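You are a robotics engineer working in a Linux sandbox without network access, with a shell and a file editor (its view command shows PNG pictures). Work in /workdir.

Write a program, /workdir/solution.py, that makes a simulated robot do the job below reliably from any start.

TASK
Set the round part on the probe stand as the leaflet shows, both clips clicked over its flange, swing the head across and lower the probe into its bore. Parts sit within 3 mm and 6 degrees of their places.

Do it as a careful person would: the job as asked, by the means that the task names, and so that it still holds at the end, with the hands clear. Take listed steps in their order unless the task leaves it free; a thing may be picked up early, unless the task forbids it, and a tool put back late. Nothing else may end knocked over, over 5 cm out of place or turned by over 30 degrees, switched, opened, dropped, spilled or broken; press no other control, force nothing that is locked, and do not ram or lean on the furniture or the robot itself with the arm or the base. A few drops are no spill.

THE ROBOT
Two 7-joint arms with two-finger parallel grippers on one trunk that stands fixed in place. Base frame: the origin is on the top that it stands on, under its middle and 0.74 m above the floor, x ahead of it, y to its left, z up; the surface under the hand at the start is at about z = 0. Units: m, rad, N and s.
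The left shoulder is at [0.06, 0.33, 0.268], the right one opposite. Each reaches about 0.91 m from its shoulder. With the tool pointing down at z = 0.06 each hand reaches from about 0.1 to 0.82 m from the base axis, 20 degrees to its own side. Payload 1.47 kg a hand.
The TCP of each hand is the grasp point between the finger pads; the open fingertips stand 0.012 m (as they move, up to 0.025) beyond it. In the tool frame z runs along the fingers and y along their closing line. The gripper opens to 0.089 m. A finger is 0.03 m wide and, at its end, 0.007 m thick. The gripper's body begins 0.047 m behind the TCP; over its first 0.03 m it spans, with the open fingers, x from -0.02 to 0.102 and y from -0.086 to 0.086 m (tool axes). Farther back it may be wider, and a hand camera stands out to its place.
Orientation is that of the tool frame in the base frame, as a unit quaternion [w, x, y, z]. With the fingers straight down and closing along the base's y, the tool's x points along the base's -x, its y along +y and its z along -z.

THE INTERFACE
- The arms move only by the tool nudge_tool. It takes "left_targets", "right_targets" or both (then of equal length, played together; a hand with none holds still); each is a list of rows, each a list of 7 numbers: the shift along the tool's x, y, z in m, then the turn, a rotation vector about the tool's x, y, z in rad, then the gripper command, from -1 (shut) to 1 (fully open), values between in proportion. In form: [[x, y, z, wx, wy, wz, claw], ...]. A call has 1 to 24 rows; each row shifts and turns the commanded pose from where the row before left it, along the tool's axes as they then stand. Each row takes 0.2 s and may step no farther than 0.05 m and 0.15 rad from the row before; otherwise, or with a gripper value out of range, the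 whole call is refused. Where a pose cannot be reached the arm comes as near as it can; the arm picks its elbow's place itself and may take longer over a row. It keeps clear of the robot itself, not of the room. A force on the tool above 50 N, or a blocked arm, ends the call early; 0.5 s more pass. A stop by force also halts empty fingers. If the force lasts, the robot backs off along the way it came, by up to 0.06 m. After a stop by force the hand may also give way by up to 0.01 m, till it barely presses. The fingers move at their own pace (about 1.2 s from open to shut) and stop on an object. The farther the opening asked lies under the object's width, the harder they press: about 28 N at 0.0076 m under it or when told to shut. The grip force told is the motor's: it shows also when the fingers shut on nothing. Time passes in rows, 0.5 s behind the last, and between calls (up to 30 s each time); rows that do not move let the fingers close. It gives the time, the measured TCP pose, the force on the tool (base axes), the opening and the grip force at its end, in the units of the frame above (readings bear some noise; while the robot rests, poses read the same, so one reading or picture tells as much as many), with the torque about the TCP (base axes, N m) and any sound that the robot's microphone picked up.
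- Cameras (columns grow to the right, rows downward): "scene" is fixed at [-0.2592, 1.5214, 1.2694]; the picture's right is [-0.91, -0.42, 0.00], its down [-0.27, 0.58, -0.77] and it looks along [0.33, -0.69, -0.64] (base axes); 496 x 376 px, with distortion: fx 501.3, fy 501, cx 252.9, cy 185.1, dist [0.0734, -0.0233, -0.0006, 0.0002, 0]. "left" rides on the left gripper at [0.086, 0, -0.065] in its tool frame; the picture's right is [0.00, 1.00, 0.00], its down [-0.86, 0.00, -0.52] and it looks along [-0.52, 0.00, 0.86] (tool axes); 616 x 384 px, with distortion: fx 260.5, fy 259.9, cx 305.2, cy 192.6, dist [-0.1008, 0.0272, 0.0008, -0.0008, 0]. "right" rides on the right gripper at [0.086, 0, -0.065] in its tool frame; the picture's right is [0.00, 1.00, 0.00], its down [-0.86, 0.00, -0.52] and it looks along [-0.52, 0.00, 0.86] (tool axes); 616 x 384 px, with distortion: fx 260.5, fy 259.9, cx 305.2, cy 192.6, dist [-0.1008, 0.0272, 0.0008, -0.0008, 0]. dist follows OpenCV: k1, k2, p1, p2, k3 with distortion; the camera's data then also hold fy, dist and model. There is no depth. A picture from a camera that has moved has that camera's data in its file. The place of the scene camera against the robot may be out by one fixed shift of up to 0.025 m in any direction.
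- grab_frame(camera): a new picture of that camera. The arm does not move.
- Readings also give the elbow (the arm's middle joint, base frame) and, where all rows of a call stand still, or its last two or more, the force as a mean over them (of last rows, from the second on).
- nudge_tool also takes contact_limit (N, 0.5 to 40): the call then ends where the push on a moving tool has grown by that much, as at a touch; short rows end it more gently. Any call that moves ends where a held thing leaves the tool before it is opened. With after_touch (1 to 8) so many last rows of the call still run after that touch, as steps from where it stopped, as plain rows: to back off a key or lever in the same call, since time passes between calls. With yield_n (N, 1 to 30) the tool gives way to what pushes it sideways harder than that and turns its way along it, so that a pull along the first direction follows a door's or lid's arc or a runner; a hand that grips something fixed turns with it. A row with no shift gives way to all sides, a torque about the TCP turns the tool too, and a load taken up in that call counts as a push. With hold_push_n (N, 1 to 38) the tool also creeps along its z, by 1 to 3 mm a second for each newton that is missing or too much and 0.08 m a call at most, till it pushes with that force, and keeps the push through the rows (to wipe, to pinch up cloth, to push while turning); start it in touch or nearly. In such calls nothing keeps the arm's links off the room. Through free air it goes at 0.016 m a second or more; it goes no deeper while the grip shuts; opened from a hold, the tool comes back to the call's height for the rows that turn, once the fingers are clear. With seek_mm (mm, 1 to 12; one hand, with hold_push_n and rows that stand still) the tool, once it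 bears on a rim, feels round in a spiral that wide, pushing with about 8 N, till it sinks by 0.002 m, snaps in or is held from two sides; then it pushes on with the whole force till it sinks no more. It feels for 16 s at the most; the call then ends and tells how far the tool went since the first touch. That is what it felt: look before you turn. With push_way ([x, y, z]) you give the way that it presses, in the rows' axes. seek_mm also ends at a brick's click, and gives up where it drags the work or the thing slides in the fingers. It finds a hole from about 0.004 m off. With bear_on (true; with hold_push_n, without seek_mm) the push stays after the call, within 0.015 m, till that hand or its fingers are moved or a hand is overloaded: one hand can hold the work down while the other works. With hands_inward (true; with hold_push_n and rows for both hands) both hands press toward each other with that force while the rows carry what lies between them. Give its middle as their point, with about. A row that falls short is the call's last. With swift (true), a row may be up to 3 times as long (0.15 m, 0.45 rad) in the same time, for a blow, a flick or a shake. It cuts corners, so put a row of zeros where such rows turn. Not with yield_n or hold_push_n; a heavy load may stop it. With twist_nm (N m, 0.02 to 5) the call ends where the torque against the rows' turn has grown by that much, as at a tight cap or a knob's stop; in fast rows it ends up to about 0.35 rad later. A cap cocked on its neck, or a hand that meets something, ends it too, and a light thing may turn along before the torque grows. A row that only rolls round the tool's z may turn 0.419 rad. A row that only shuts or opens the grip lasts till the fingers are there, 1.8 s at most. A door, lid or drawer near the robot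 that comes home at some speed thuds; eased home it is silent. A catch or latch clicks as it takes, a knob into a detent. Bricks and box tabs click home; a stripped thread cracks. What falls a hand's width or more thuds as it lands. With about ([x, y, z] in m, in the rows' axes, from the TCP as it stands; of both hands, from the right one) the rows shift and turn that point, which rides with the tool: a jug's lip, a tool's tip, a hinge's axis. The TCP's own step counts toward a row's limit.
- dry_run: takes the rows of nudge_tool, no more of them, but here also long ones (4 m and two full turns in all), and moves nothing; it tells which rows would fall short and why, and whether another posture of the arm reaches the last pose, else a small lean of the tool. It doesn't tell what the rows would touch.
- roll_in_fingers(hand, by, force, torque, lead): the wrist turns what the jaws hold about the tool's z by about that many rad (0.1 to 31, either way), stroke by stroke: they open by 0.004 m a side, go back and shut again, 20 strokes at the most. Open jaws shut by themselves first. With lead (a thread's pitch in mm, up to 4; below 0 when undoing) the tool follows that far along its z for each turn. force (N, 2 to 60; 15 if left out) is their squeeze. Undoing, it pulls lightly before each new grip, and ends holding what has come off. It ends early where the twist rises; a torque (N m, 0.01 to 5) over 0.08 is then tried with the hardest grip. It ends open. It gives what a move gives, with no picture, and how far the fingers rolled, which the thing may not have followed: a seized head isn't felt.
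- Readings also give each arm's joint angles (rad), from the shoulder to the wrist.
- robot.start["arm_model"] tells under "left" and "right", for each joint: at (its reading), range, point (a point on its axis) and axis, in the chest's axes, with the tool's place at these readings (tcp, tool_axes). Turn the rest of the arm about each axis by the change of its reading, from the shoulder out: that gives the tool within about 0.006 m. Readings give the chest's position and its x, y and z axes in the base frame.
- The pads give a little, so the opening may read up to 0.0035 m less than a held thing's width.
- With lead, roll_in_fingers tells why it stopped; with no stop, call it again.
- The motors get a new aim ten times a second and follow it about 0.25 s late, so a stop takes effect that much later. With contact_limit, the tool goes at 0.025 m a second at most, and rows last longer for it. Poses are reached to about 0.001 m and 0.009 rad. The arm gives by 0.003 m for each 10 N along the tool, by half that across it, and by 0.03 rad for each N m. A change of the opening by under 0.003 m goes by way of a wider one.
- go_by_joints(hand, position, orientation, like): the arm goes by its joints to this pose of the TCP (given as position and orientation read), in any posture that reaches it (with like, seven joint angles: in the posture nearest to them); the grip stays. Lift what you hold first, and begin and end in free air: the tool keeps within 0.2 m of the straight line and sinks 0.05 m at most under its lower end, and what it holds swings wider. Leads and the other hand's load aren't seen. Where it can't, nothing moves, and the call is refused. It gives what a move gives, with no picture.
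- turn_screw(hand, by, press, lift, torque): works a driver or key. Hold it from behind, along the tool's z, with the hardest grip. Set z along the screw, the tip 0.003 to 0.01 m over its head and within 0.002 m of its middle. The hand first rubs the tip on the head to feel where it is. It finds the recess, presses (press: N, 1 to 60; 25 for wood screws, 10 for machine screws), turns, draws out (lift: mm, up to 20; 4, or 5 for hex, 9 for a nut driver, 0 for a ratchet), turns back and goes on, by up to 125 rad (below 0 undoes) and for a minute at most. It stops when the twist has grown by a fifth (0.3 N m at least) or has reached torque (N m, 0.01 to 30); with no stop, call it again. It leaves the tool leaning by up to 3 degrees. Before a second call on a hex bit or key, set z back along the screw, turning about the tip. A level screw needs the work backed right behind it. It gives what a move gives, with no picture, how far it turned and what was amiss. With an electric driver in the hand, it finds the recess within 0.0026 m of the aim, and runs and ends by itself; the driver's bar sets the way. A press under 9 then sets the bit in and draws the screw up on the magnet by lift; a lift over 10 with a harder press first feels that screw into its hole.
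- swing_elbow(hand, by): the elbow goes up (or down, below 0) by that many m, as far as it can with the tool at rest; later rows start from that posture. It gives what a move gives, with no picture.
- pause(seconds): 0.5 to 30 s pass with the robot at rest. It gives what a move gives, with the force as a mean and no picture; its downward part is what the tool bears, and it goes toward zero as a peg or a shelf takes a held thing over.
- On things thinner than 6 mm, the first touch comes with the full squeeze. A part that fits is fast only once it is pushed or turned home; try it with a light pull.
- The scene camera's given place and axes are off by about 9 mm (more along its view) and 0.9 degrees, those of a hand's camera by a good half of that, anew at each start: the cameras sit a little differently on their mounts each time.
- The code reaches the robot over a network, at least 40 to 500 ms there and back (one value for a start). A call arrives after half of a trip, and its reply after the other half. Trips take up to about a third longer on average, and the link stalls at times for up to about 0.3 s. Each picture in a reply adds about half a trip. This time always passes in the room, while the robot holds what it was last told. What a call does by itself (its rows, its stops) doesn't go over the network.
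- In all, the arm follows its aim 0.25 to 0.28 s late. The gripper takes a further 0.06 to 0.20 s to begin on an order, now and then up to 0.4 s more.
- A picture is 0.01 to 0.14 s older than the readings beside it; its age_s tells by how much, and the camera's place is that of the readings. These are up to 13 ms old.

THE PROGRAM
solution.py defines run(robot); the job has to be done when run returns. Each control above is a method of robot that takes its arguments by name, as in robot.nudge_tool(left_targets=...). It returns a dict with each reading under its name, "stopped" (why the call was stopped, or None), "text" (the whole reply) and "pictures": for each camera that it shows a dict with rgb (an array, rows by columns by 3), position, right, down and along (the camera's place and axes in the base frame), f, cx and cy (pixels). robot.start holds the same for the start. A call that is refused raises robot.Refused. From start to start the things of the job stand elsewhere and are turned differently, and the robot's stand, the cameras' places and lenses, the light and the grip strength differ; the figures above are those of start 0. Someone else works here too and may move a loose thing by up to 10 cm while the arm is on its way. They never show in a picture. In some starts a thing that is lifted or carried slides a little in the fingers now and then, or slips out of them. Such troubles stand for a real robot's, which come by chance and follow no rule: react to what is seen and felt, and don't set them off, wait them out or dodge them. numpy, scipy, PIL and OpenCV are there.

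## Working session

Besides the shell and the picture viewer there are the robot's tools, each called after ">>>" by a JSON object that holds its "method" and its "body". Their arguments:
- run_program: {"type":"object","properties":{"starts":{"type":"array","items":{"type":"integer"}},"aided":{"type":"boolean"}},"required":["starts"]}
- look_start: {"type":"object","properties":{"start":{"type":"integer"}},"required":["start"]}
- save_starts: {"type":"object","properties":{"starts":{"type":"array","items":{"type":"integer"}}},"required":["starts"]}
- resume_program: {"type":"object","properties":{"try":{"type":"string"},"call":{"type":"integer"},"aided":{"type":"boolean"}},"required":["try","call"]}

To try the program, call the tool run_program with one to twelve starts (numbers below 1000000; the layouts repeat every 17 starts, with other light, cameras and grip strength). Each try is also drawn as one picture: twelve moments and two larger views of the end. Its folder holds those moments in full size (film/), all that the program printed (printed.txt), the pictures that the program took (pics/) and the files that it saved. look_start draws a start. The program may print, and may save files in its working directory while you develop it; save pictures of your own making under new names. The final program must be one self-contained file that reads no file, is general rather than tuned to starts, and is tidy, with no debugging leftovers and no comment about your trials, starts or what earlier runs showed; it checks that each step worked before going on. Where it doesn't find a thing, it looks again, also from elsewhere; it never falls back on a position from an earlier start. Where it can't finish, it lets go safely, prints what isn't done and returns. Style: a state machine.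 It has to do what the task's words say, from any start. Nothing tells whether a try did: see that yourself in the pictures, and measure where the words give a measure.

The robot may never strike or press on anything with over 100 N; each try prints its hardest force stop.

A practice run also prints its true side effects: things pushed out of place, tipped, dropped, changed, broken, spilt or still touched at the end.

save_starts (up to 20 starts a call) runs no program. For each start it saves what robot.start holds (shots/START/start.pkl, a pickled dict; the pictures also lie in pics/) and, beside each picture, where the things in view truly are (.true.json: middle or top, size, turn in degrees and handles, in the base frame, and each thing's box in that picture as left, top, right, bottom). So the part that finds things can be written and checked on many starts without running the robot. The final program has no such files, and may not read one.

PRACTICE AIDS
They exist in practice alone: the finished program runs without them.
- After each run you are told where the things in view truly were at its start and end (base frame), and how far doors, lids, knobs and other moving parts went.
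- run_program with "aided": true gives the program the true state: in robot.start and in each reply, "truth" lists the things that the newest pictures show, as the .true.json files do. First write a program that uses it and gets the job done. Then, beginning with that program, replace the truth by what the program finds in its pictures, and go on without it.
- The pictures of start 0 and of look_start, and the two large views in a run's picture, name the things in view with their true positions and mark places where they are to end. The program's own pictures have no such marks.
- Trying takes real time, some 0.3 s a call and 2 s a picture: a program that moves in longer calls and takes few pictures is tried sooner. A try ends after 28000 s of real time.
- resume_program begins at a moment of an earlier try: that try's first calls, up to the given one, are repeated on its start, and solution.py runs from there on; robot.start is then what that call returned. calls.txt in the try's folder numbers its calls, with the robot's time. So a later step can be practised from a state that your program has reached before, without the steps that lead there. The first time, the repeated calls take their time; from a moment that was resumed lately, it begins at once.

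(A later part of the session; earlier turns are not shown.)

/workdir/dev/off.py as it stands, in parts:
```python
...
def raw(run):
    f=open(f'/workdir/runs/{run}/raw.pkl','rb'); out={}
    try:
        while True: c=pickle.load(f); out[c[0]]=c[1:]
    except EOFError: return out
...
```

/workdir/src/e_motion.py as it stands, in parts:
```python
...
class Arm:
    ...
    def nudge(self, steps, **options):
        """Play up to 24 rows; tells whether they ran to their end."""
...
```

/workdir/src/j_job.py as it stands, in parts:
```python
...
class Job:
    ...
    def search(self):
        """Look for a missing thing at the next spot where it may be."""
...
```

```bash
cd /workdir; W=200 ./lg 041_start103 | grep -B16 -A3 'did not close' | cut -c1-200; W=200 ./lg 041_start103 | grep -B30 'does not keep' | cut -c1-170 | awk 'NR<8||NR>22'
```

```text
370 t640.5 go -> [130.1 115.2 121. ] F [0.8, -0.2, 0.8] gap 88.8 0.2 [ 1.3 -0.8 -0. 3. -0. 0.9 -0.1]
371 t642.2 go -> [139.9 112.1 115.8] F [0.6, -0.2, -0.4] gap 88.8 0.1 [ 1.6 -0.8 -0.3 3. -0.4 0.9 -0.9]
372 t643.9 go -> [142.3 101.7 96.1] F [1.2, 0.3, 0.7] gap 88.8 0.0 [ 1.9 -0.8 -0.7 3. -0.8 0.9 -1.5]
373 PIC v069
# clip q0.63 mid [134.4 111.5 7.2] tilt 88.1 axis 130 x 40/-5
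# STATE plan call 373
# plan the table [371. 12.] 2.0 lean 2 2 width 12.5 lift [-0. -0. 45.] at [12. 0. 20.4]
# STATE pick call 373
374 t655.9 nudge1 [0. 0. 0.] c-0.54 -> [142.4 101.7 96.1] F [-0.1, -0.3, -0.2] gap 20.9 0.0
375 t657.9 go -> [140. 99.9 93.7] F [1.2, 0.9, 0.2] gap 20.9 0.1 [ 1.7 -0.7 -0.5 3. -0.5 0.8 -0.7]
376 t659.7 go -> [138.2 93.4 86. ] F [0.8, 0.3, 0.6] gap 20.9 0.0 [ 1.5 -0.5 -0.3 3. -0.3 0.7 0.1]
377 t661.1 go -> [135.1 96.1 72.7] F [0.0, -0.3, -0.2] gap 20.9 0.1 [ 1.5 -0.5 -0.3 3. -0.2 0.7 0.5]
378 PIC v070
379 t664.5 nudge10 [ 1.5 0. 45. ] c-0.54 {lim4.0} -> [135.7 95.7 28.5] F [-0.6, -0.6, 0.4] gap 20.9 0.1
380 t665.6 nudge2 [-0.2 0.2 0.4] c-0.54 {lim4.0} -> [134.7 96.2 27.4] F [0.3, -0.2, 0.1] gap 20.9 0.1
381 t667.0 nudge1 [0. 0. 0.] c-1.00 -> [134.7 96.2 27.4] F [-0.3, 0.6, -0.8] gap 0.2 22.6
# SETBACK the fingers did not close on the clip
# STATE recover call 381
382 t668.3 nudge1 [0. 0. 0.] c-0.54 -> [134.7 96.2 27.4] F [-0.3, 0.2, 0.8] gap 20.7 0.2
383 t671.1 nudge8 [ -1.5 0. -45.4] c-0.54 {lim13.0} -> [134.5 94.5 73.6] F [-0.3, 0.3, 0.0] gap 20.7 0.1
472 t778.9 go -> [360.5 20.1 94.8] F [0.3, -0.2, -0.3] gap 13.9 28.3 [ 1.1 -0. -0.3 2.6 0.4 0.3 -0.3]
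473 t779.8 go -> [360.5 20.1 94.8] F [0.0, -0.3, -1.1] gap 13.9 28.1 [ 1.1 -0. -0.3 2.6 0.4 0.3 -0.3]
474 t780.8 go -> [360.5 20.1 94.8] F [-0.3, -1.0, -1.1] gap 13.9 27.1 [ 1.1 -0. -0.3 2.6 0.4 0.3 -0.3]
475 t781.8 go -> [360.5 20.1 94.8] F [1.0, 0.1, -1.0] gap 13.9 27.2 [ 1.1 -0. -0.3 2.6 0.4 0.3 -0.3]
476 t782.8 go -> [360.5 20.1 94.8] F [-0.3, -0.4, -0.2] gap 13.9 28.5 [ 1.1 -0. -0.3 2.6 0.4 0.3 -0.3]
477 t783.8 go -> [360.5 20.1 94.8] F [-0.4, 0.5, -0.9] gap 13.9 27.9 [ 1.1 -0. -0.3 2.6 0.4 0.3 -0.3]
478 t784.7 go -> [360.5 20.1 94.8] F [-0.1, -0.3, -1.1] gap 13.9 27.7 [ 1.1 -0. -0.3 2.6 0.4 0.3 -0.3]
494 t800.3 go -> [360.5 20.1 94.8] F [0.3, 0.9, -0.7] gap 13.9 28.1 [ 1.1 -0. -0.3 2.6 0.4 0.3 -0.3]
495 t801.3 go -> [360.5 20.1 94.8] F [-0.8, 0.9, -0.8] gap 13.9 27.4 [ 1.1 -0. -0.3 2.6 0.4 0.3 -0.3]
496 t802.3 go -> [360.5 20.1 94.8] F [-1.3, -0.4, 0.2] gap 13.9 28.1 [ 1.1 -0. -0.3 2.6 0.4 0.3 -0.3]
497 t803.3 go -> [360.5 20.1 94.8] F [-0.6, 0.1, -0.4] gap 13.9 28.0 [ 1.1 -0. -0.3 2.6 0.4 0.3 -0.3]
498 t804.2 go -> [360.5 20.1 94.8] F [-0.4, 0.1, -0.2] gap 13.9 28.3 [ 1.1 -0. -0.3 2.6 0.4 0.3 -0.3]
499 t805.2 go -> [360.5 20.1 94.8] F [0.6, -1.1, -0.2] gap 13.9 27.7 [ 1.1 -0. -0.3 2.6 0.4 0.3 -0.3]
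500 t806.2 go -> [360.5 20.1 94.8] F [0.5, -0.1, 0.3] gap 13.9 27.8 [ 1.1 -0. -0.3 2.6 0.4 0.3 -0.3]
501 t807.1 go -> [360.5 20.1 94.8] F [-0.2, 0.9, -0.6] gap 13.9 28.2 [ 1.1 -0. -0.3 2.6 0.4 0.3 -0.3]
# SETBACK the arm does not keep to its route
```

```bash
cd /workdir; W=230 ./lg 041_start103 | grep -B8 'sprung out\|is caught' | grep -v STATE | cut -c1-230; ./lg 041_start107 | grep '^#' | grep -v '# cam\|# holder\|# load' | cut -c1-120 | sed -n '/check the round part/,/check the left clip/p' | head -40; cat runs/041_start107/printed.txt
```

```text
533 t861.7 go -> [159. 66.3 74.3] F [-0.3, 0.6, 0.3] gap 20.7 0.1 [ 1.1 -0.3 0. 2.8 0.3 0.7 1.8]
534 PIC v086
535 t865.1 nudge10 [ 5.2 -0. 44.7] c-0.54 {lim4.0} -> [152.5 71.6 30.1] F [-0.4, 0.1, 0.4] gap 20.7 0.0
536 t866.3 nudge2 [ 0.4 0.4 -0.1] c-0.54 {lim4.0} -> [153.1 72.3 30.2] F [-0.4, 0.5, -0.1] gap 20.7 0.1
537 t867.8 nudge1 [0. 0. 0.] c-1.00 -> [154. 71.8 30.2] F [-0.5, 0.2, 0.7] gap 14.1 27.8
538 PIC v087
# load [ 0.3 -0.1 1. ] [ 0. 0.2 -0. ]
539 t870.9 nudge7 [ -5.2 0. -44.6] c-1.00 {lim13.0} -> [158.7 67.5 71. ] F [-0.1, -0.3, -0.1] gap 0.1 22.8 stopped in row 7 (left hand): the held thing left the tool; the commanded pose is now the measured one
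# SETBACK the hand is caught, or has lost its load
--
# load [-0.1 -0.1 -0.1] [-0. -0.3 0. ]
646 t1060.6 nudge2 [ 0. 0. -0.] c-1.00 {lim4.0} -> [263.5 369.4 133. ] F [0.8, -0.5, -0.9] gap 16.2 28.0
647 t1062.7 nudge5 [ 4.9 -0. 27.6] c-1.00 {lim4.0} -> [263.5 369. 105.6] F [0.6, 0.9, -0.7] gap 16.2 27.4
648 t1065.5 nudge11 [ 3.5 -0.1 19.2] c-1.00 {lim4.0} -> [264. 369.8 88. ] F [1.9, -2.9, 0.2] gap 16.2 28.1 heard: snap stopped in row 10 touch
# height -0.1 -> -0.1 lim 4.0 off [0.6 0.7]
649 t1066.6 nudge1 [0. 0. 0.] c-0.50 -> [263.5 370.9 89.2] F [0.5, -0.9, -0.2] gap 21.6 0.1 heard: pop
650 t1069.5 nudge8 [ -8.1 0.1 -44.4] c-0.50 {lim13.0} -> [264.9 369.2 133.1] F [-0.5, -0.3, -0.2] gap 21.6 0.1
# SETBACK the left clip has sprung out again
--
# load [-0.1 -0.1 0. ] [-0. -0.2 0. ]
687 t1134.6 nudge2 [ 0. -0. -0.] c-1.00 {lim4.0} -> [259.1 371. 137.5] F [0.7, -0.8, 0.2] gap 15.7 27.9
688 t1136.6 nudge5 [-4.9 0. 27.6] c-1.00 {lim4.0} -> [259.6 370.7 108.6] F [0.0, 0.7, 0.4] gap 15.7 28.3
689 t1139.0 nudge11 [-3.2 -0.3 19.2] c-1.00 {lim4.0} -> [259. 371.2 92.2] F [-0.7, 1.2, -1.0] gap 15.7 28.0 heard: snap stopped in row 8 touch
# height 0.3 -> 0.3 lim 4.0 off [-0.3 0.7]
690 t1140.3 nudge1 [0. 0. 0.] c-0.50 -> [259. 369.9 92.3] F [0.0, -0.7, 0.2] gap 21.5 0.1 heard: pop
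691 t1143.1 nudge7 [ 7.6 -0. -44. ] c-0.50 {lim13.0} -> [259.1 371.2 138. ] F [0.4, 0.7, 0.3] gap 21.5 0.0
# SETBACK the left clip has sprung out again
# check the round part 0.57 [ 0.9 0.2 -0.5 1.1 0.1 -0. ]
# STATE choose call 295
# STATE inspect_holder call 295
# STATE inspect call 302
# clip q0.66 mid [361.6 88.8 7.2] tilt 88.9 axis -156 x 114/-4
# STATE plan call 313
# plan the holder [239. 94.] 6.3 lean 49 40 width 16.0 lift [ 2. -4. 45.] at [17. -0. 54.5]
# STATE pick call 313
# STATE put call 325
# height -0.9 -> -0.9 lim 2.0 off [-0.3 0.1]
# STATE inspect call 336
# clip q0.62 mid [248.7 91.5 32. ] tilt 0.0 axis 0 x -14/0
# STATE plan call 347
# plan the left clip [264. 368.] 2.2 lean 10 10 width 16.0 lift [ 0. 0. 45.] at [-10. -0. 61.9]
# STATE pick call 347
# STATE put call 355
# height 0.2 -> 0.2 lim 4.0 off [-0.6 0.2]
# STATE check call 366
# check the left clip 0.55 [-1.1 0.1 0. 0. 0. -0. ]
setback: no clip is to be seen
done: the part is clipped to the stand and the probe is in its bore
real 1444 cpu 144 seated 7
```

```bash
cd /workdir; export OMP_NUM_THREADS=1; ./lg 041_start108 | grep '^# \(check\|review\|SETB\|height\|plan\).*' | tail -16 | cut -c1-120; cat > /tmp/t4.py <<'EOF'
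exec(open('/workdir/dev/off.py').read())
import re
for run in ('041_start103','041_start108'):
    R=raw(run); L=open(f'/workdir/runs/{run}/log.txt').read().split('\n'); i=[k for k,l in enumerate(L) if 'does not keep' in l][0]; n=int(L[i-1].split()[0])
    for c in list(range(n-91,n-82))+[n-1,n]:
        if c in R and 'like' in R[c][1]:
            kw,r=R[c][1:]; print(run,c,np.round(kw['like'],2),(np.array(r['left_joint angles'])-kw['like']).round(2),((r['left_position']-np.array(kw['position']))*1e3).round(1))
EOF
python /tmp/t4.py
```

```text
# plan the left clip [264. 419.] 6.5 lean 6 90 width 16.0 lift [ 2. 3. 45.] at [-52.5 0. 20.5]
# height 9.0 -> -0.7 lim 4.0 off [-0.6 -0.7]
# check the left clip 0.7 [-0.9 0.2 0. 0. 0. -1.4]
# plan the table [403. 57.] 4.5 lean 32 32 width 12.5 lift [-20. -14. 38.] at [ 1.5 0. 33.5]
# SETBACK the arm does not keep to its route
# plan the table [403. 57.] 6.1 lean 32 32 width 12.5 lift [-19. -14. 38.] at [ 1.5 0. 33.5]
# plan the right clip [264. 319.] 2.2 lean 31 20 width 16.0 lift [-2. -2. 45.] at [-7.9 -0. 60.1]
# height -1.4 -> -1.4 lim 4.0 off [-0. -1.]
# check the right clip 0.51 [ 0.3 -0.5 0. 0. 0. 3.5]
# review centring pin 1 0.52 [ 0.1 -0.2 0. 0. 0. 0. ]
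# review centring pin 2 0.55 [0.3 0.3 0. 0. 0. 0. ]
# review centring pin 3 0.0 [0.7 0.4 0. 0. 0. 0. ]
# review the round part 0.63 [ 0.5 -0.8 0. -1.3 -0.5 -0. ]
# review the left clip 0.62 [ 0.3 -0. -0. 0. 0. -0.6]
# review the right clip 0.57 [ 1. -0.2 0. 0. 0. 3.9]
# check centring pin 3 0.66 [ 0.6 -0.1 0. 0. 0. 0. ]
041_start103 412 [ 0.91 -0.38  0.16  2.88  0.57  0.63 -1.74] [ 0.  0. -0.  0.  0. -0. -0.] [-0.3 -0.2  0.3]
041_start103 413 [ 0.99 -0.2  -0.08  2.79  0.45  0.38 -1.12] [-0.01 -0.    0.01  0.    0.    0.    0.  ] [0.2 0.7 0.6]
041_start103 414 [ 1.2  -0.04 -0.41  2.63  0.34  0.25 -0.28] [-0.08  0.    0.08 -0.   -0.    0.01  0.  ] [0.5 0.1 0.2]
041_start103 415 [ 1.22 -0.03 -0.42  2.64  0.36  0.25 -0.3 ] [-0.09 -0.    0.09 -0.   -0.01  0.    0.01] [-0.1  0.2  0.3]
041_start103 416 [ 1.22 -0.04 -0.42  2.64  0.36  0.24 -0.3 ] [-0.09 -0.    0.09  0.   -0.01  0.    0.01] [-0.   0.4  0.9]
041_start103 417 [ 1.21 -0.06 -0.42  2.65  0.33  0.26 -0.28] [-0.09  0.    0.09  0.    0.01 -0.   -0.01] [-0.1  0.3  0.3]
041_start103 418 [ 1.21 -0.04 -0.41  2.63  0.36  0.26 -0.3 ] [-0.09  0.    0.09 -0.   -0.   -0.    0.  ] [-0.2 -0.1  0.1]
041_start103 500 [ 1.22 -0.03 -0.41  2.62  0.37  0.25 -0.3 ] [-0.09  0.    0.09 -0.    0.    0.    0.  ] [-0.   0.1  0.4]
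041_start103 501 [ 1.22 -0.03 -0.41  2.62  0.37  0.25 -0.3 ] [-0.09  0.    0.09 -0.    0.    0.    0.  ] [-0.   0.1  0.4]
041_start108 445 [ 1.63 -0.6  -0.32  2.93 -0.12  1.39  0.17] [-0.01 -0.    0.01  0.    0.    0.   -0.  ] [ 0.2 -0.1  0.1]
041_start108 448 [ 2.18 -0.7  -0.58  2.95 -0.38  1.43  0.86] [-0.08  0.03  0.09  0.    0.04 -0.02 -0.04] [-0.1 -0.2  0.1]
041_start108 449 [ 2.74 -0.79 -0.84  2.96 -0.63  1.48  1.55] [-0.08  0.05  0.08  0.01  0.05 -0.04 -0.05] [-0.1 -0.2 -0.1]
041_start108 450 [ 2.79 -0.78 -0.85  2.97 -0.66  1.47  1.63] [-0.09  0.07  0.1   0.01  0.06 -0.05 -0.07] [-0.2 -0.3 -0.3]
041_start108 451 [ 2.8  -0.78 -0.85  2.97 -0.66  1.46  1.66] [-0.1   0.06  0.12  0.01  0.06 -0.05 -0.07] [ 0.4  0.2 -0. ]
041_start108 452 [ 2.79 -0.77 -0.84  2.97 -0.66  1.45  1.66] [-0.1   0.06  0.1   0.01  0.06 -0.05 -0.07] [ 0.1 -0.5  0.2]
041_start108 453 [ 2.8  -0.77 -0.84  2.97 -0.66  1.45  1.66] [-0.1   0.06  0.1   0.01  0.06 -0.05 -0.07] [ 0.1 -0.3  0.3]
041_start108 535 [ 2.8  -0.77 -0.84  2.97 -0.66  1.45  1.66] [-0.1   0.06  0.1   0.01  0.06 -0.05 -0.07] [ 0.1 -0.3  0.3]
041_start108 536 [ 2.8  -0.77 -0.84  2.97 -0.66  1.45  1.66] [-0.1   0.06  0.1   0.01  0.06 -0.05 -0.07] [ 0.1 -0.3  0.3]
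```

```bash
cd /workdir; cat > /tmp/t5.py <<'EOF'
import glob,re
for f in sorted(glob.glob('/workdir/runs/0[34]*/log.txt')):
    L=open(f).read().split('\n')
    for i,l in enumerate(L):
        if 'heard: snap' in l and 'nudge' in l:
            seq=[]
            for m in L[i:i+6]:
                if m.startswith('#'): continue
                g=re.search(r'nudge(\d+) (\[[^]]*\]) c(\S+) (\{.*\})? ?-> \[([^]]*)\] F (\[[^]]*\])',m)
                if not g: break
                kind='press'+re.search(r"hold_push_n': ([\d.]+)",m)[1]+('s' if 'seek' in m else '') if 'hold_push' in m else 'open' if g[3]!='-1.00' else 'slide'
                seq.append(f"{kind} z{g[5].split()[2]} {g[6].replace(' ','')}"+(' POP' if 'heard: pop' in m else ''))
                if kind=='open': break
            print(f.split('/')[-2][:3],f.split('/')[-2][9:],' | '.join(seq))
EOF
python /tmp/t5.py
```

```text
034 52 press6.0 z90. [-3.7,-1.4,6.1] | open z90. [-0.6,-0.5,-0.2]
034 52 slide z88.6 [0.9,-1.9,-0.9] | open z88.7 [-0.4,0.2,-0.4]
034 54 press6.0 z90.5 [-4.6,-1.1,5.5] | open z90.5 [-0.9,-0.7,-0.7]
034 54 press6.0 z90. [-3.7,2.8,5.2] | open z90. [0.0,-0.1,0.5]
034 58 slide z79.6 [0.0,0.5,-1.4] | open z80.6 [0.3,0.6,-0.6]
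034 58 slide z91.4 [-0.9,-0.9,0.3] | open z91.4 [0.5,-0.7,0.4]
034 60 slide z80.7 [3.2,0.7,-2.4] | open z81.7 [-0.3,0.3,-0.2] POP
034 60 slide z88.4 [2.4,0.6,-0.4] | open z88.4 [0.3,0.8,-0.7]
034 60 slide z88.9 [-0.4,0.7,0.2] | open z88.9 [0.3,0.2,0.9]
036 53 press6.0 z90. [-1.7,-1.7,4.4] | open z89.9 [-0.5,-0.4,-1.2]
036 53 slide z89.2 [-1.8,1.4,-2.5] | open z89.9 [-0.1,0.1,0.5]
037 56 press5.0 z90.8 [0.3,1.8,3.1] | open z89.1 [-0.3,0.0,-0.4]
037 56 press6.0 z88.3 [-0.6,0.3,3.3] | open z88.2 [-0.1,-1.0,-0.5]
037 62 slide z79.9 [-0.3,-0.5,-3.5] | open z79.8 [0.0,0.8,-0.9]
037 62 press6.0 z77. [-2.4,-2.3,7.1] | open z76.9 [-0.2,-0.8,-0.1]
037 63 press6.0 z90.4 [-2.6,-3.5,4.1] | open z90.4 [0.0,0.0,0.0]
037 63 slide z88.9 [-2.6,3.1,0.1] | open z88.9 [0.6,0.3,1.0]
037 63 press6.0 z91.1 [-2.0,-0.8,4.0] | open z91. [0.5,-1.5,-1.3]
037 66 press6.0 z90.2 [0.2,-4.8,6.8] | open z90.2 [0.3,0.3,0.0]
037 66 press6.0 z88.4 [-3.4,-6.3,5.1] | open z88.3 [0.2,-0.1,0.6]
037 67 press6.0 z80.9 [2.4,2.5,0.2] | open z80.5 [-0.1,0.0,0.1]
037 67 slide z89.8 [0.3,-0.5,-0.4] | open z89.8 [0.3,-0.2,-0.3]
038 76 press5.0 z84.4 [-2.6,-1.7,4.3] | open z84.2 [0.3,0.3,0.5] POP
038 76 slide z88.9 [-1.0,-0.6,0.3]
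038 76 press8.0s z88.4 [-0.5,-0.6,0.5] | open z88.4 [-0.1,-0.4,-0.6]
038 76 press8.0s z87.8 [1.0,-0.1,0.5] | open z87.7 [-0.1,-0.4,0.0]
038 81 press5.0 z88.6 [-2.6,-2.3,4.5] | open z88.5 [0.0,-0.7,0.4]
038 81 press6.0 z89.4 [-4.7,-2.7,7.0] | open z89.3 [-0.4,0.0,0.8]
038 82 press8.0s z88.4 [1.8,0.4,0.1] | open z88.2 [-0.4,0.3,1.2]
038 82 open z88.3 [0.4,-0.2,0.3]
038 82 press6.0 z88.6 [-4.2,-3.0,3.4] | open z88.5 [-1.0,0.0,0.1]
038 85 press6.0 z90.1 [1.0,-1.7,8.0] | open z89.9 [-0.6,-0.5,-0.4]
038 85 slide z88.8 [1.9,0.2,0.6] | open z89.7 [0.1,-0.6,0.8] POP
038 85 slide z89.4 [2.2,-0.5,-0.6]
038 85 slide z89.5 [0.2,0.4,0.2] | open z89.4 [0.2,0.4,0.6]
041 102 press6.0 z90.9 [3.1,-3.7,6.0] | open z90.9 [0.1,0.0,-0.5]
041 102 press6.0 z90.6 [-1.6,0.6,3.4] | open z90.5 [-0.2,-0.4,0.6]
041 103 slide z88. [1.9,-2.9,0.2] | open z89.2 [0.5,-0.9,-0.2] POP
041 103 slide z91.9 [0.7,-1.2,0.1]
041 103 slide z92.2 [-0.7,1.2,-1.0] | open z92.3 [0.0,-0.7,0.2] POP
041 103 press6.0 z91.7 [0.1,0.4,6.5] | open z91.6 [0.0,-0.2,-1.0]
041 103 press6.0 z88. [-4.5,-5.3,3.1] | open z87.9 [0.2,0.5,0.4]
041 104 press5.0 z91.4 [2.2,-5.9,2.6] | open z91.3 [-0.2,-0.3,0.3]
041 104 press6.0 z88.8 [-4.4,-2.8,5.7] | open z88.7 [-0.3,0.0,-0.4]
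041 105 press6.0 z90.2 [-1.8,-1.2,6.2] | open z90.2 [0.1,0.5,0.4]
041 105 slide z90. [-2.9,-0.6,-1.2] | open z90.9 [0.2,0.7,-0.4]
041 106 press6.0 z79. [-3.0,-1.7,3.0] | open z78.9 [-0.1,-0.1,-0.1]
041 106 press6.0 z91.2 [-4.0,-1.6,5.0] | open z91.2 [0.2,0.0,0.0]
041 107 slide z90.9 [0.6,1.4,-3.5] | open z91.9 [-0.8,0.0,0.0]
041 107 press8.0s z88.9 [0.8,0.4,1.0] | open z88.8 [0.0,-0.3,0.0]
041 108 press6.0 z79.6 [-2.6,-1.5,4.7] | open z79.6 [-0.1,-0.1,-0.5]
041 108 slide z87.3 [0.7,0.3,0.3] | open z87.2 [-1.6,0.0,0.1]
041 109 press8.0s z89.2 [1.4,-0.6,0.1] | open z89.1 [0.2,-0.4,-0.4]
041 109 press8.0s z88.4 [-0.2,0.3,0.1] | open z88.3 [0.1,0.2,0.7]
041 110 press5.0 z81.5 [0.9,3.5,0.7] | open z81.2 [1.6,-1.4,-0.7]
041 110 press6.0 z88.8 [4.7,0.9,0.6] | open z88.7 [0.3,0.6,-0.4]
041 111 slide z80.2 [-0.1,0.2,-0.7] | open z80.1 [-0.2,0.2,-0.4]
041 111 press5.0 z88.8 [-2.9,-2.3,4.6] | open z88.7 [0.6,0.9,-0.3]
041 112 press6.0 z85.3 [1.9,-1.4,3.7] | open z85.3 [-0.2,0.0,-0.4]
041 112 press8.0s z90.6 [-0.2,0.6,-0.2] | open z90.6 [0.2,0.4,0.5]
041 113 press6.0 z81. [2.4,2.3,4.6] | open z81. [-0.7,-0.3,0.2]
041 113 slide z77.5 [0.0,-0.6,0.6] | open z77.4 [0.0,-0.4,0.1]
```

```bash
cd /workdir; ls; wc -l src/*.py; cat mk.sh; cat src/j_job.py
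```

```text
__pycache__
dev
lay
lg
mk.sh
p1.txt
p2.txt
pics
runs
shots
solution.py
src
src_bak_0700
start0
t.py
   166 src/a_geom.py
   132 src/b_arm.py
   167 src/c_things.py
    94 src/d_world.py
   302 src/e_motion.py
   342 src/f_vision.py
    59 src/g_lookout.py
   315 src/h_grasp.py
   179 src/i_fitter.py
   375 src/j_job.py
  2131 total
#!/bin/bash
cd /workdir; cat src/*.py $(for f in "$@"; do echo dev/$f.py; done) > solution.py; python -m py_compile solution.py && wc -l solution.py


# ---------------------------------------------------------------- the job

class Job:
    """The state machine: each state is a method that returns the next one."""

    LOOSE = (GLASS, PIN, PART, CLIP)
    PATIENCE = 10           # setbacks that one step may take

    def __init__(self, robot):
        self.arm, self.other_arm = Arm(robot, "left"), Arm(robot, "right")
        self.world = World(self.arm.kinematics.base)
        self.pilot = Pilot(self.arm, self.world)
        self.lookout = Lookout(robot, self.pilot)
        self.fitter = Fitter(self.pilot, self.lookout)
        self.stand = self.head = None
        self.seats, self.setbacks = [], 0
        self.spots = {}         # for each kind, the places where a missing thing is still to be looked for
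        self.decoys = []        # things that did not bear a closer look
        self.is_reviewed = self.is_done = False
        self.seat = self.target = self.transfer = self.origin = None

    def run(self):
        state = self.get_ready
        while state:
            try:
                state = state()
            except Setback as setback:
                print(f"setback: {setback}")
                self.setbacks += 1
                state = self.recover if self.setbacks < self.PATIENCE + 4 else None
        self.report()

    def report(self):
        if self.is_done:
            print("done: the part is clipped to the stand and the probe is in its bore")
            return
        left = [f"setting {seat.name}" for seat in self.seats if not seat.thing] if self.seats else ["finding the stand"]
        print("not done: " + ", ".join(left + ["swinging the head across and lowering the probe"]))

    # ------------------------------------------------------------ what is known

    def loose(self, kind):
        seated = [seat.thing for seat in self.seats]
        return [thing for thing in self.world.things if thing.kind is kind and thing not in seated]

    def head_pose(self, angle, lowered=0.0):
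        return self.stand.pose @ COLUMN @ turn(2, angle) @ shift(0, 0, -lowered)

    def head_state(self):
        """How far the head is swung, and how far lowered."""
        state = difference(self.head_pose(0), self.head.pose)
        return state[5], -state[2]

    def sightings(self, kind, pictures, centre, radius, is_sought):
        """The things of a kind that pictures show within a circle, but for those in their seats and for decoys."""
        known = [thing.pose for thing in self.loose(kind) if length((thing.middle - centre)[:2]) < radius]
        found = find(kind, pictures, centre, radius, known)
        if is_sought and not kind.anchor and not any(thing.is_sure for thing in found):
            found = find(kind, pictures, centre, radius, [thing.pose for thing in found], anyhow=True)
        return [thing for thing in found if thing.middle[2] < Clutter.KIT_HEIGHT
                and not any(seat.kind is kind and seat.thing and thing.overlaps(seat.thing) for seat in self.seats)
                and (thing.is_sure or all(length(thing.middle - decoy.middle) > 0.03 for decoy in self.decoys))]

    def take_stock(self, pictures, centre, radius, kinds=LOOSE, sought=None):
        """Bring the known things up to date with what new pictures show within a circle; returns those seen."""
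        seen = []
        for kind in kinds:
            count = kind.count - sum(seat.kind is kind and seat.thing is not None for seat in self.seats)
            found, kept = self.sightings(kind, pictures, centre, radius, kind is sought) if count else [], []
            for old in self.loose(kind):
                self.world.things.remove(old)
                same = [thing for thing in found if length(thing.middle - old.middle) < 0.02]
                if same:
                    same[0].troubles = old.troubles
                elif not is_gone(old, pictures):
                    kept.append(old)
            self.world.things += sorted(found + kept, key=lambda t: -t.quality)[:count]
            seen += found
        self.world.update_clutter(pictures)
        return [thing for thing in seen if thing in self.world.things]

    def lose(self, thing, place):
        """Forget where a thing is; it will be looked for near a place first."""
        self.world.things = self.world.altered([thing]).things
        self.spots[thing.kind] = [place * [1, 1, 0], *self.sweep(place)]

    def sweep(self, place):
        """Spots all over the table, a little different each time, those near a place first."""
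        spots = lattice(range(-20, 600, 190), range(-120, 900, 190), [0]) + self.pilot.random.uniform(-0.05, 0.05, 3) * [1, 1, 0]
        return sorted(spots, key=lambda spot: length(spot - place))

    def steady(self, thing, pictures):
        """A peg that is down in a hole stands upright in it, which tells its place better than pictures do."""
        holes = [hole for holder in self.loose(HOLDER) for hole in holes_of(holder, thing.kind)] + self.seats
        for hole in holes if thing.kind.anchor and thing.is_upright else ():
            off = thing.pose[:3, 3] - hole.pose[:3, 3]
            if hole.kind is thing.kind and length(off[:2]) < 7 * MM and abs(off[2]) < 2.5 * MM:
                upright = shift(hole.pose[:3, 3]) @ turn(2, heading(thing.pose[:3, 0]))
                thing.pose = fit(thing.kind, upright, pictures, play=np.diag([MM, MM, 0, 0, 0, 6 * DEG]))

    def as_seen_in(self, seat, pictures):
        seen = rated(seat.kind, seat.pose, pictures)
        self.steady(seen, pictures)
        return seen

    # ------------------------------------------------------------ states: looking

    def get_ready(self):
        """Raise both hands and park the one that is not needed."""
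        for arm in (self.other_arm, self.arm):
            arm.slide(shift(0, 0, 0.38 - arm.pose[2, 3]) @ arm.pose, 0.045)
        kinematics = self.other_arm.kinematics
        options = kinematics.postures(shift(0.25, -0.62, 0.4) @ turn(2, 1.5) @ turn(1, np.pi))
        costs = 0.1 * np.abs(options - self.other_arm.joints).sum(1) - 3 * kinematics.frames(options)[:, 2, 2, 3]
        self.other_arm.jump(options[costs.argmin()])
        return self.find_stand

    def find_stand(self):
        """Look over the table from above, then round the stage, which also shows how the camera sits on its mount."""
        far = [self.lookout.look(np.array([[x, y, 0.3]]), 0.14, lean=0, yaw=0)
               for x, y in ((0.14, 0.72), (0.25, 0.48), (0.16, 0.12), (0.4, 0.2))]
        self.lookout.camera.learn_table(far)
        found = find(STAND, far, np.array([0.25, 0.4, 0]), 0.5)
        if not found:
            raise Setback("the stand is not to be seen")
        stand = Thing(STAND, found[0].pose)
        head = Thing(HEAD, stand.pose @ COLUMN)
        self.world.things[2:] = [stand, head]
        self.world.update_clutter(far)
        near = self.lookout.look_round(apply(stand.pose, rings((45, 42, 6))), 4, 0.19)
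        stand.pose = calibrated(stand.pose, near, far)
        head.pose = stand.pose @ COLUMN
        self.stand, self.head, self.seats = stand, head, leaflet(stand.pose)
        self.world.clutter = Clutter()
        self.world.update_clutter(far + near)
        pictures = far + near + [
            self.lookout.look(apply(stand.pose, lattice([80, 150], [100, 160], [10])), 0.28, lean=45 * DEG),
            self.lookout.look(apply(stand.pose, lattice([80, 170], [-90, -200], [10])), 0.3, lean=20 * DEG)]
        self.take_stock(pictures, apply(stand.pose, [0, -0.08, 0]), 0.36, (HOLDER, *self.LOOSE))
        return self.choose

    def choose(self):
        """The leaflet's next step, and a thing for it; one that lies in the seat already comes first."""
        self.seat = next((seat for seat in self.seats if seat.thing is None), None)
        if self.seat is None:
            return self.swing if self.is_reviewed else self.review
        things = self.loose(self.seat.kind)
        if not things:
            return self.search
        self.target = min(things, key=lambda thing: thing.troubles - 0.5 * thing.is_upright - 0.3 * thing.quality
                          - 20 * (length(thing.middle - self.seat.pose[:3, 3]) < 0.035))
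        return self.inspect_holder if self.target.kind.anchor and not self.target.is_upright else self.inspect

    def search(self):
        """Look for a missing thing at the next spot where it may be."""
        kind = self.seat.kind
        if not self.spots.get(kind):
            self.spots[kind] = self.sweep(self.stand.middle)
            self.setbacks += 2
            raise Setback(f"no {kind.name} is to be seen")
        spot = self.spots[kind][0]
        with contextlib.suppress(NoWay):
            self.take_stock(self.lookout.look_round(spot + rings((70, 10, 6)), 3, 0.26), spot, 0.17, sought=kind)
        del self.spots[kind][0]
        return self.choose

    def inspect_holder(self):
        """A thing that lies may have to be stood up in the holder, so its holes must be known well."""
        for holder in self.loose(HOLDER):
            pictures = self.lookout.look_round(apply(holder.pose, rings((45, 20, 6))), 3, 0.2, without=[holder])
            seen = rated(HOLDER, fit(HOLDER, holder.pose, pictures, (8, 5), np.diag([4 * MM, 4 * MM, 0, 0, 0, 4 * DEG])), pictures)
            if seen.quality > 0.4:
                holder.pose = seen.pose
            else:
                self.take_stock(pictures, holder.middle, 0.14, (HOLDER,))
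        return self.inspect

    def inspect(self):
        """Close-ups of the chosen thing and its neighbours."""
        thing, kind, was_sure, pictures = self.target, self.target.kind, self.target.is_sure, []
        thing.troubles += 1
        for count in (3, 2):
            points = apply(thing.pose, kind.shape.core[::3])
            pictures += self.lookout.look_round(points, count, without=[thing], earlier=pictures)
            seen = [other for other in self.take_stock(pictures, thing.middle, 0.07, sought=kind) if other.kind is kind]
            if seen:
                thing = self.target = min(seen, key=lambda other: length(other.middle - thing.middle) - 0.1 * other.is_sure)
                if thing.quality > kind.sure + 0.12 and length(thing.middle - points.mean(0)) < 0.035:
                    break
            elif thing not in self.world.things:
                break
        if seen and thing.is_sure:
            self.steady(thing, pictures)
            return self.plan
        if was_sure:
            self.lose(thing, thing.middle)
            raise Setback(f"the {kind.name} is not where it was")
        self.world.things = self.world.altered([thing]).things
        self.decoys.append(thing)
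        return self.choose

    # ------------------------------------------------------------ states: setting a thing

    def transfer_with(self, head_pose):
        """The best move for the chosen thing; one that is not yet due is only taken out of the way."""
        thing, pilot = self.target, Pilot(self.arm, self.world.altered([self.head], [Thing(HEAD, head_pose)]))
        seat = next(seat for seat in self.seats if seat.kind is thing.kind and not seat.thing)
        for play in (4 * MM, 2.5 * MM):
            planner = Planner(pilot, thing, seat, play)
            transfer = planner.best() if seat is self.seat else planner.detour()
            if transfer:
                return transfer
        return None

    def plan(self):
        """Find a hold that gets the thing on; failing that, make room for the fingers."""
        thing, seat = self.target, self.seat
        if thing.kind is seat.kind and thing.troubles < 5 and (self.fitter.has_clicked or not seat.clicks):
            if seat.is_met_by(thing.pose):
                return self.check
            if seat.is_met_by(thing.pose, 7 * MM, 60 * DEG):
                return self.adjust
        self.transfer = self.transfer_with(self.head.pose)
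        if self.transfer:
            return self.pick
        is_parked = self.head_state()[0] < ASIDE / 2
        if length((thing.middle - apply(self.head.pose, KNOB.at))[:2]) < 0.14 or not is_parked:
            if self.transfer_with(self.head_pose(ASIDE if is_parked else PARKED)):
                self.setbacks += 1
                self.turn_head(ASIDE if is_parked else PARKED)
                return self.inspect
        neighbours = [other for kind in self.LOOSE for other in self.loose(kind)
                      if other is not thing and length(other.middle - thing.middle) < 0.08]
        if neighbours and self.setbacks < self.PATIENCE:
            self.setbacks += 1
            self.target = min(neighbours, key=lambda other: length(other.middle - thing.middle) + 0.03 * other.troubles)
            return self.inspect
        raise Setback(f"the fingers cannot get at the {thing.kind.name}")

    def pick(self):
        thing = self.target
        height = apply(thing.pose, thing.kind.shape.vertices)[:, 2].min()
        self.origin = Seat("its place", thing.kind, thing.pose, PEG_LENGTH * (thing.is_upright and height > 4 * MM), any_spin=False)
        self.fitter.pick(thing, self.transfer.pick)
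        return self.put

    def put(self):
        goal = self.transfer.goal
        self.fitter.put(goal, self.transfer.put)
        if goal is self.seat:
            return self.check
        self.setbacks += 0.5
        return self.inspect if self.target.kind is self.seat.kind and self.setbacks < self.PATIENCE else self.recover

    def adjust(self):
        """Turn or shift a thing the last bit into its seat."""
        thing = self.target
        way = thing.pose @ motion(np.linspace(0, 1, 13)[:, None] * difference(thing.pose, self.seat.nearest(thing.pose)))
        self.fitter.lead(thing, thing.kind.waists[0], way, 3 * MM)
        return self.check

    def check(self):
        """See that the thing sits as the leaflet shows."""
        thing, seat, pictures = self.target, self.seat, []
        if seat.clicks and not self.fitter.has_clicked:
            raise Setback(f"{seat.name} has sprung out again")
        points = apply(seat.pose, seat.kind.shape.core[::3])
        for count in (3, 2):
            pictures += self.lookout.look_round(points, count, without=[thing], earlier=pictures)
            seen = self.as_seen_in(seat, pictures)
            if seen.quality > 0.4 and seat.is_met_by(seen.pose):
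                thing.pose, seat.thing, self.setbacks = seat.pose, thing, 0
                self.world.snags.clear()
                self.fitter.attempt = None
                return self.choose if self.head_state()[0] < ASIDE / 2 else self.park
        if seen.quality > 0.35:
            thing.pose = seen.pose
        raise Setback(f"{seat.name} does not sit as it should")

    def review(self):
        """Before the head comes across, see that the later steps have not shifted what the earlier ones set."""
        pictures = self.lookout.look_round(apply(self.stand.pose, rings((45, 80, 6))), 4, 0.17)
        self.is_reviewed = True
        for seat in self.seats[1:]:
            seen = self.as_seen_in(seat, pictures)
            if seen.quality < 0.25 or not seat.is_met_by(seen.pose):
                seat.thing.troubles, seat.thing = 0, None
        return self.choose

    # ------------------------------------------------------------ states: the head

    def see_head(self):
        knob = apply(self.head.pose, KNOB.vertices[32::8])
        seen = find_head(self.head_pose(0), self.lookout.look_round(knob, 2, 0.2, without=[self.head]))
        if seen.quality < 0.4:
            raise Setback("the head is not to be made out")
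        self.head.pose = seen.pose

    def lead_head(self, way):
        self.fitter.lead(self.head, KNOB, np.array(way), 0.012)

    def turn_head(self, angle):
        """Swing the head by its knob; at either end it is led against its stop."""
        self.see_head()
        start, lowered = self.head_state()
        beyond = {PARKED: -0.5 * DEG, ACROSS: 1.5 * DEG}.get(angle, 0)
        self.lead_head([self.head_pose(a, lowered) for a in np.linspace(start, angle + beyond, 25)])
        if abs(self.head_state()[0] - angle) > 3 * DEG:
            raise Setback("the head does not swing all the way")

    def park(self):
        self.turn_head(PARKED)
        return self.choose

    def swing(self):
        if abs(self.head_state()[0] - ACROSS) > 1.5 * DEG:
            self.turn_head(ACROSS)
        return self.lower

    def lower(self):
        """Push the head down the column to its stop, which brings the probe into the bore."""
        self.see_head()
        angle, lowered = self.head_state()
        if abs(angle - ACROSS) > 2 * DEG:
            raise Setback("the probe is not over the bore")
        self.head.pose = self.head_pose(ACROSS, lowered)
        self.lead_head([self.head_pose(ACROSS, z) for z in np.linspace(lowered, STROKE + 4 * MM, 25)])
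        return self.finish

    def finish(self):
        """With the hand clear, see that the head has stayed across and down."""
        self.see_head()
        angle, lowered = self.head_state()
        if abs(angle - ACROSS) > 2 * DEG or lowered < STROKE - 4 * MM:
            raise Setback("the head is not across and down")
        self.is_done = True
        return None

    # ------------------------------------------------------------ states: after a setback

    def recover(self):
        """Get the hand empty and clear, and go on from what is then known."""
        fitter = self.fitter
        if fitter.attempt:
            self.world.snags.append(fitter.attempt.grip)
        is_lost = fitter.thing and not fitter.has_hold
        if is_lost:
            self.lose(fitter.thing, fitter.held_pose[:3, 3])
            fitter.thing = None
            self.arm.grip(fitter.width + 4 * MM)
        if fitter.thing:
            self.put_back()
        elif fitter.access:
            fitter.let_go()
        fitter.attempt = None
        if self.setbacks >= self.PATIENCE:
            return None
        return self.search if is_lost else self.choose if self.stand else self.find_stand

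    def put_back(self):
        """Return the held thing to where it was taken from, or else set it down where the hand is."""
        fitter = self.fitter
        if fitter.access:
            fitter.withdraw()
        try:
            fitter.put(self.origin, self.transfer.pick)
        except NoWay:
            self.lose(fitter.thing, fitter.held_pose[:3, 3])
            fitter.set_down()


def run(robot):
    Job(robot).run()
```

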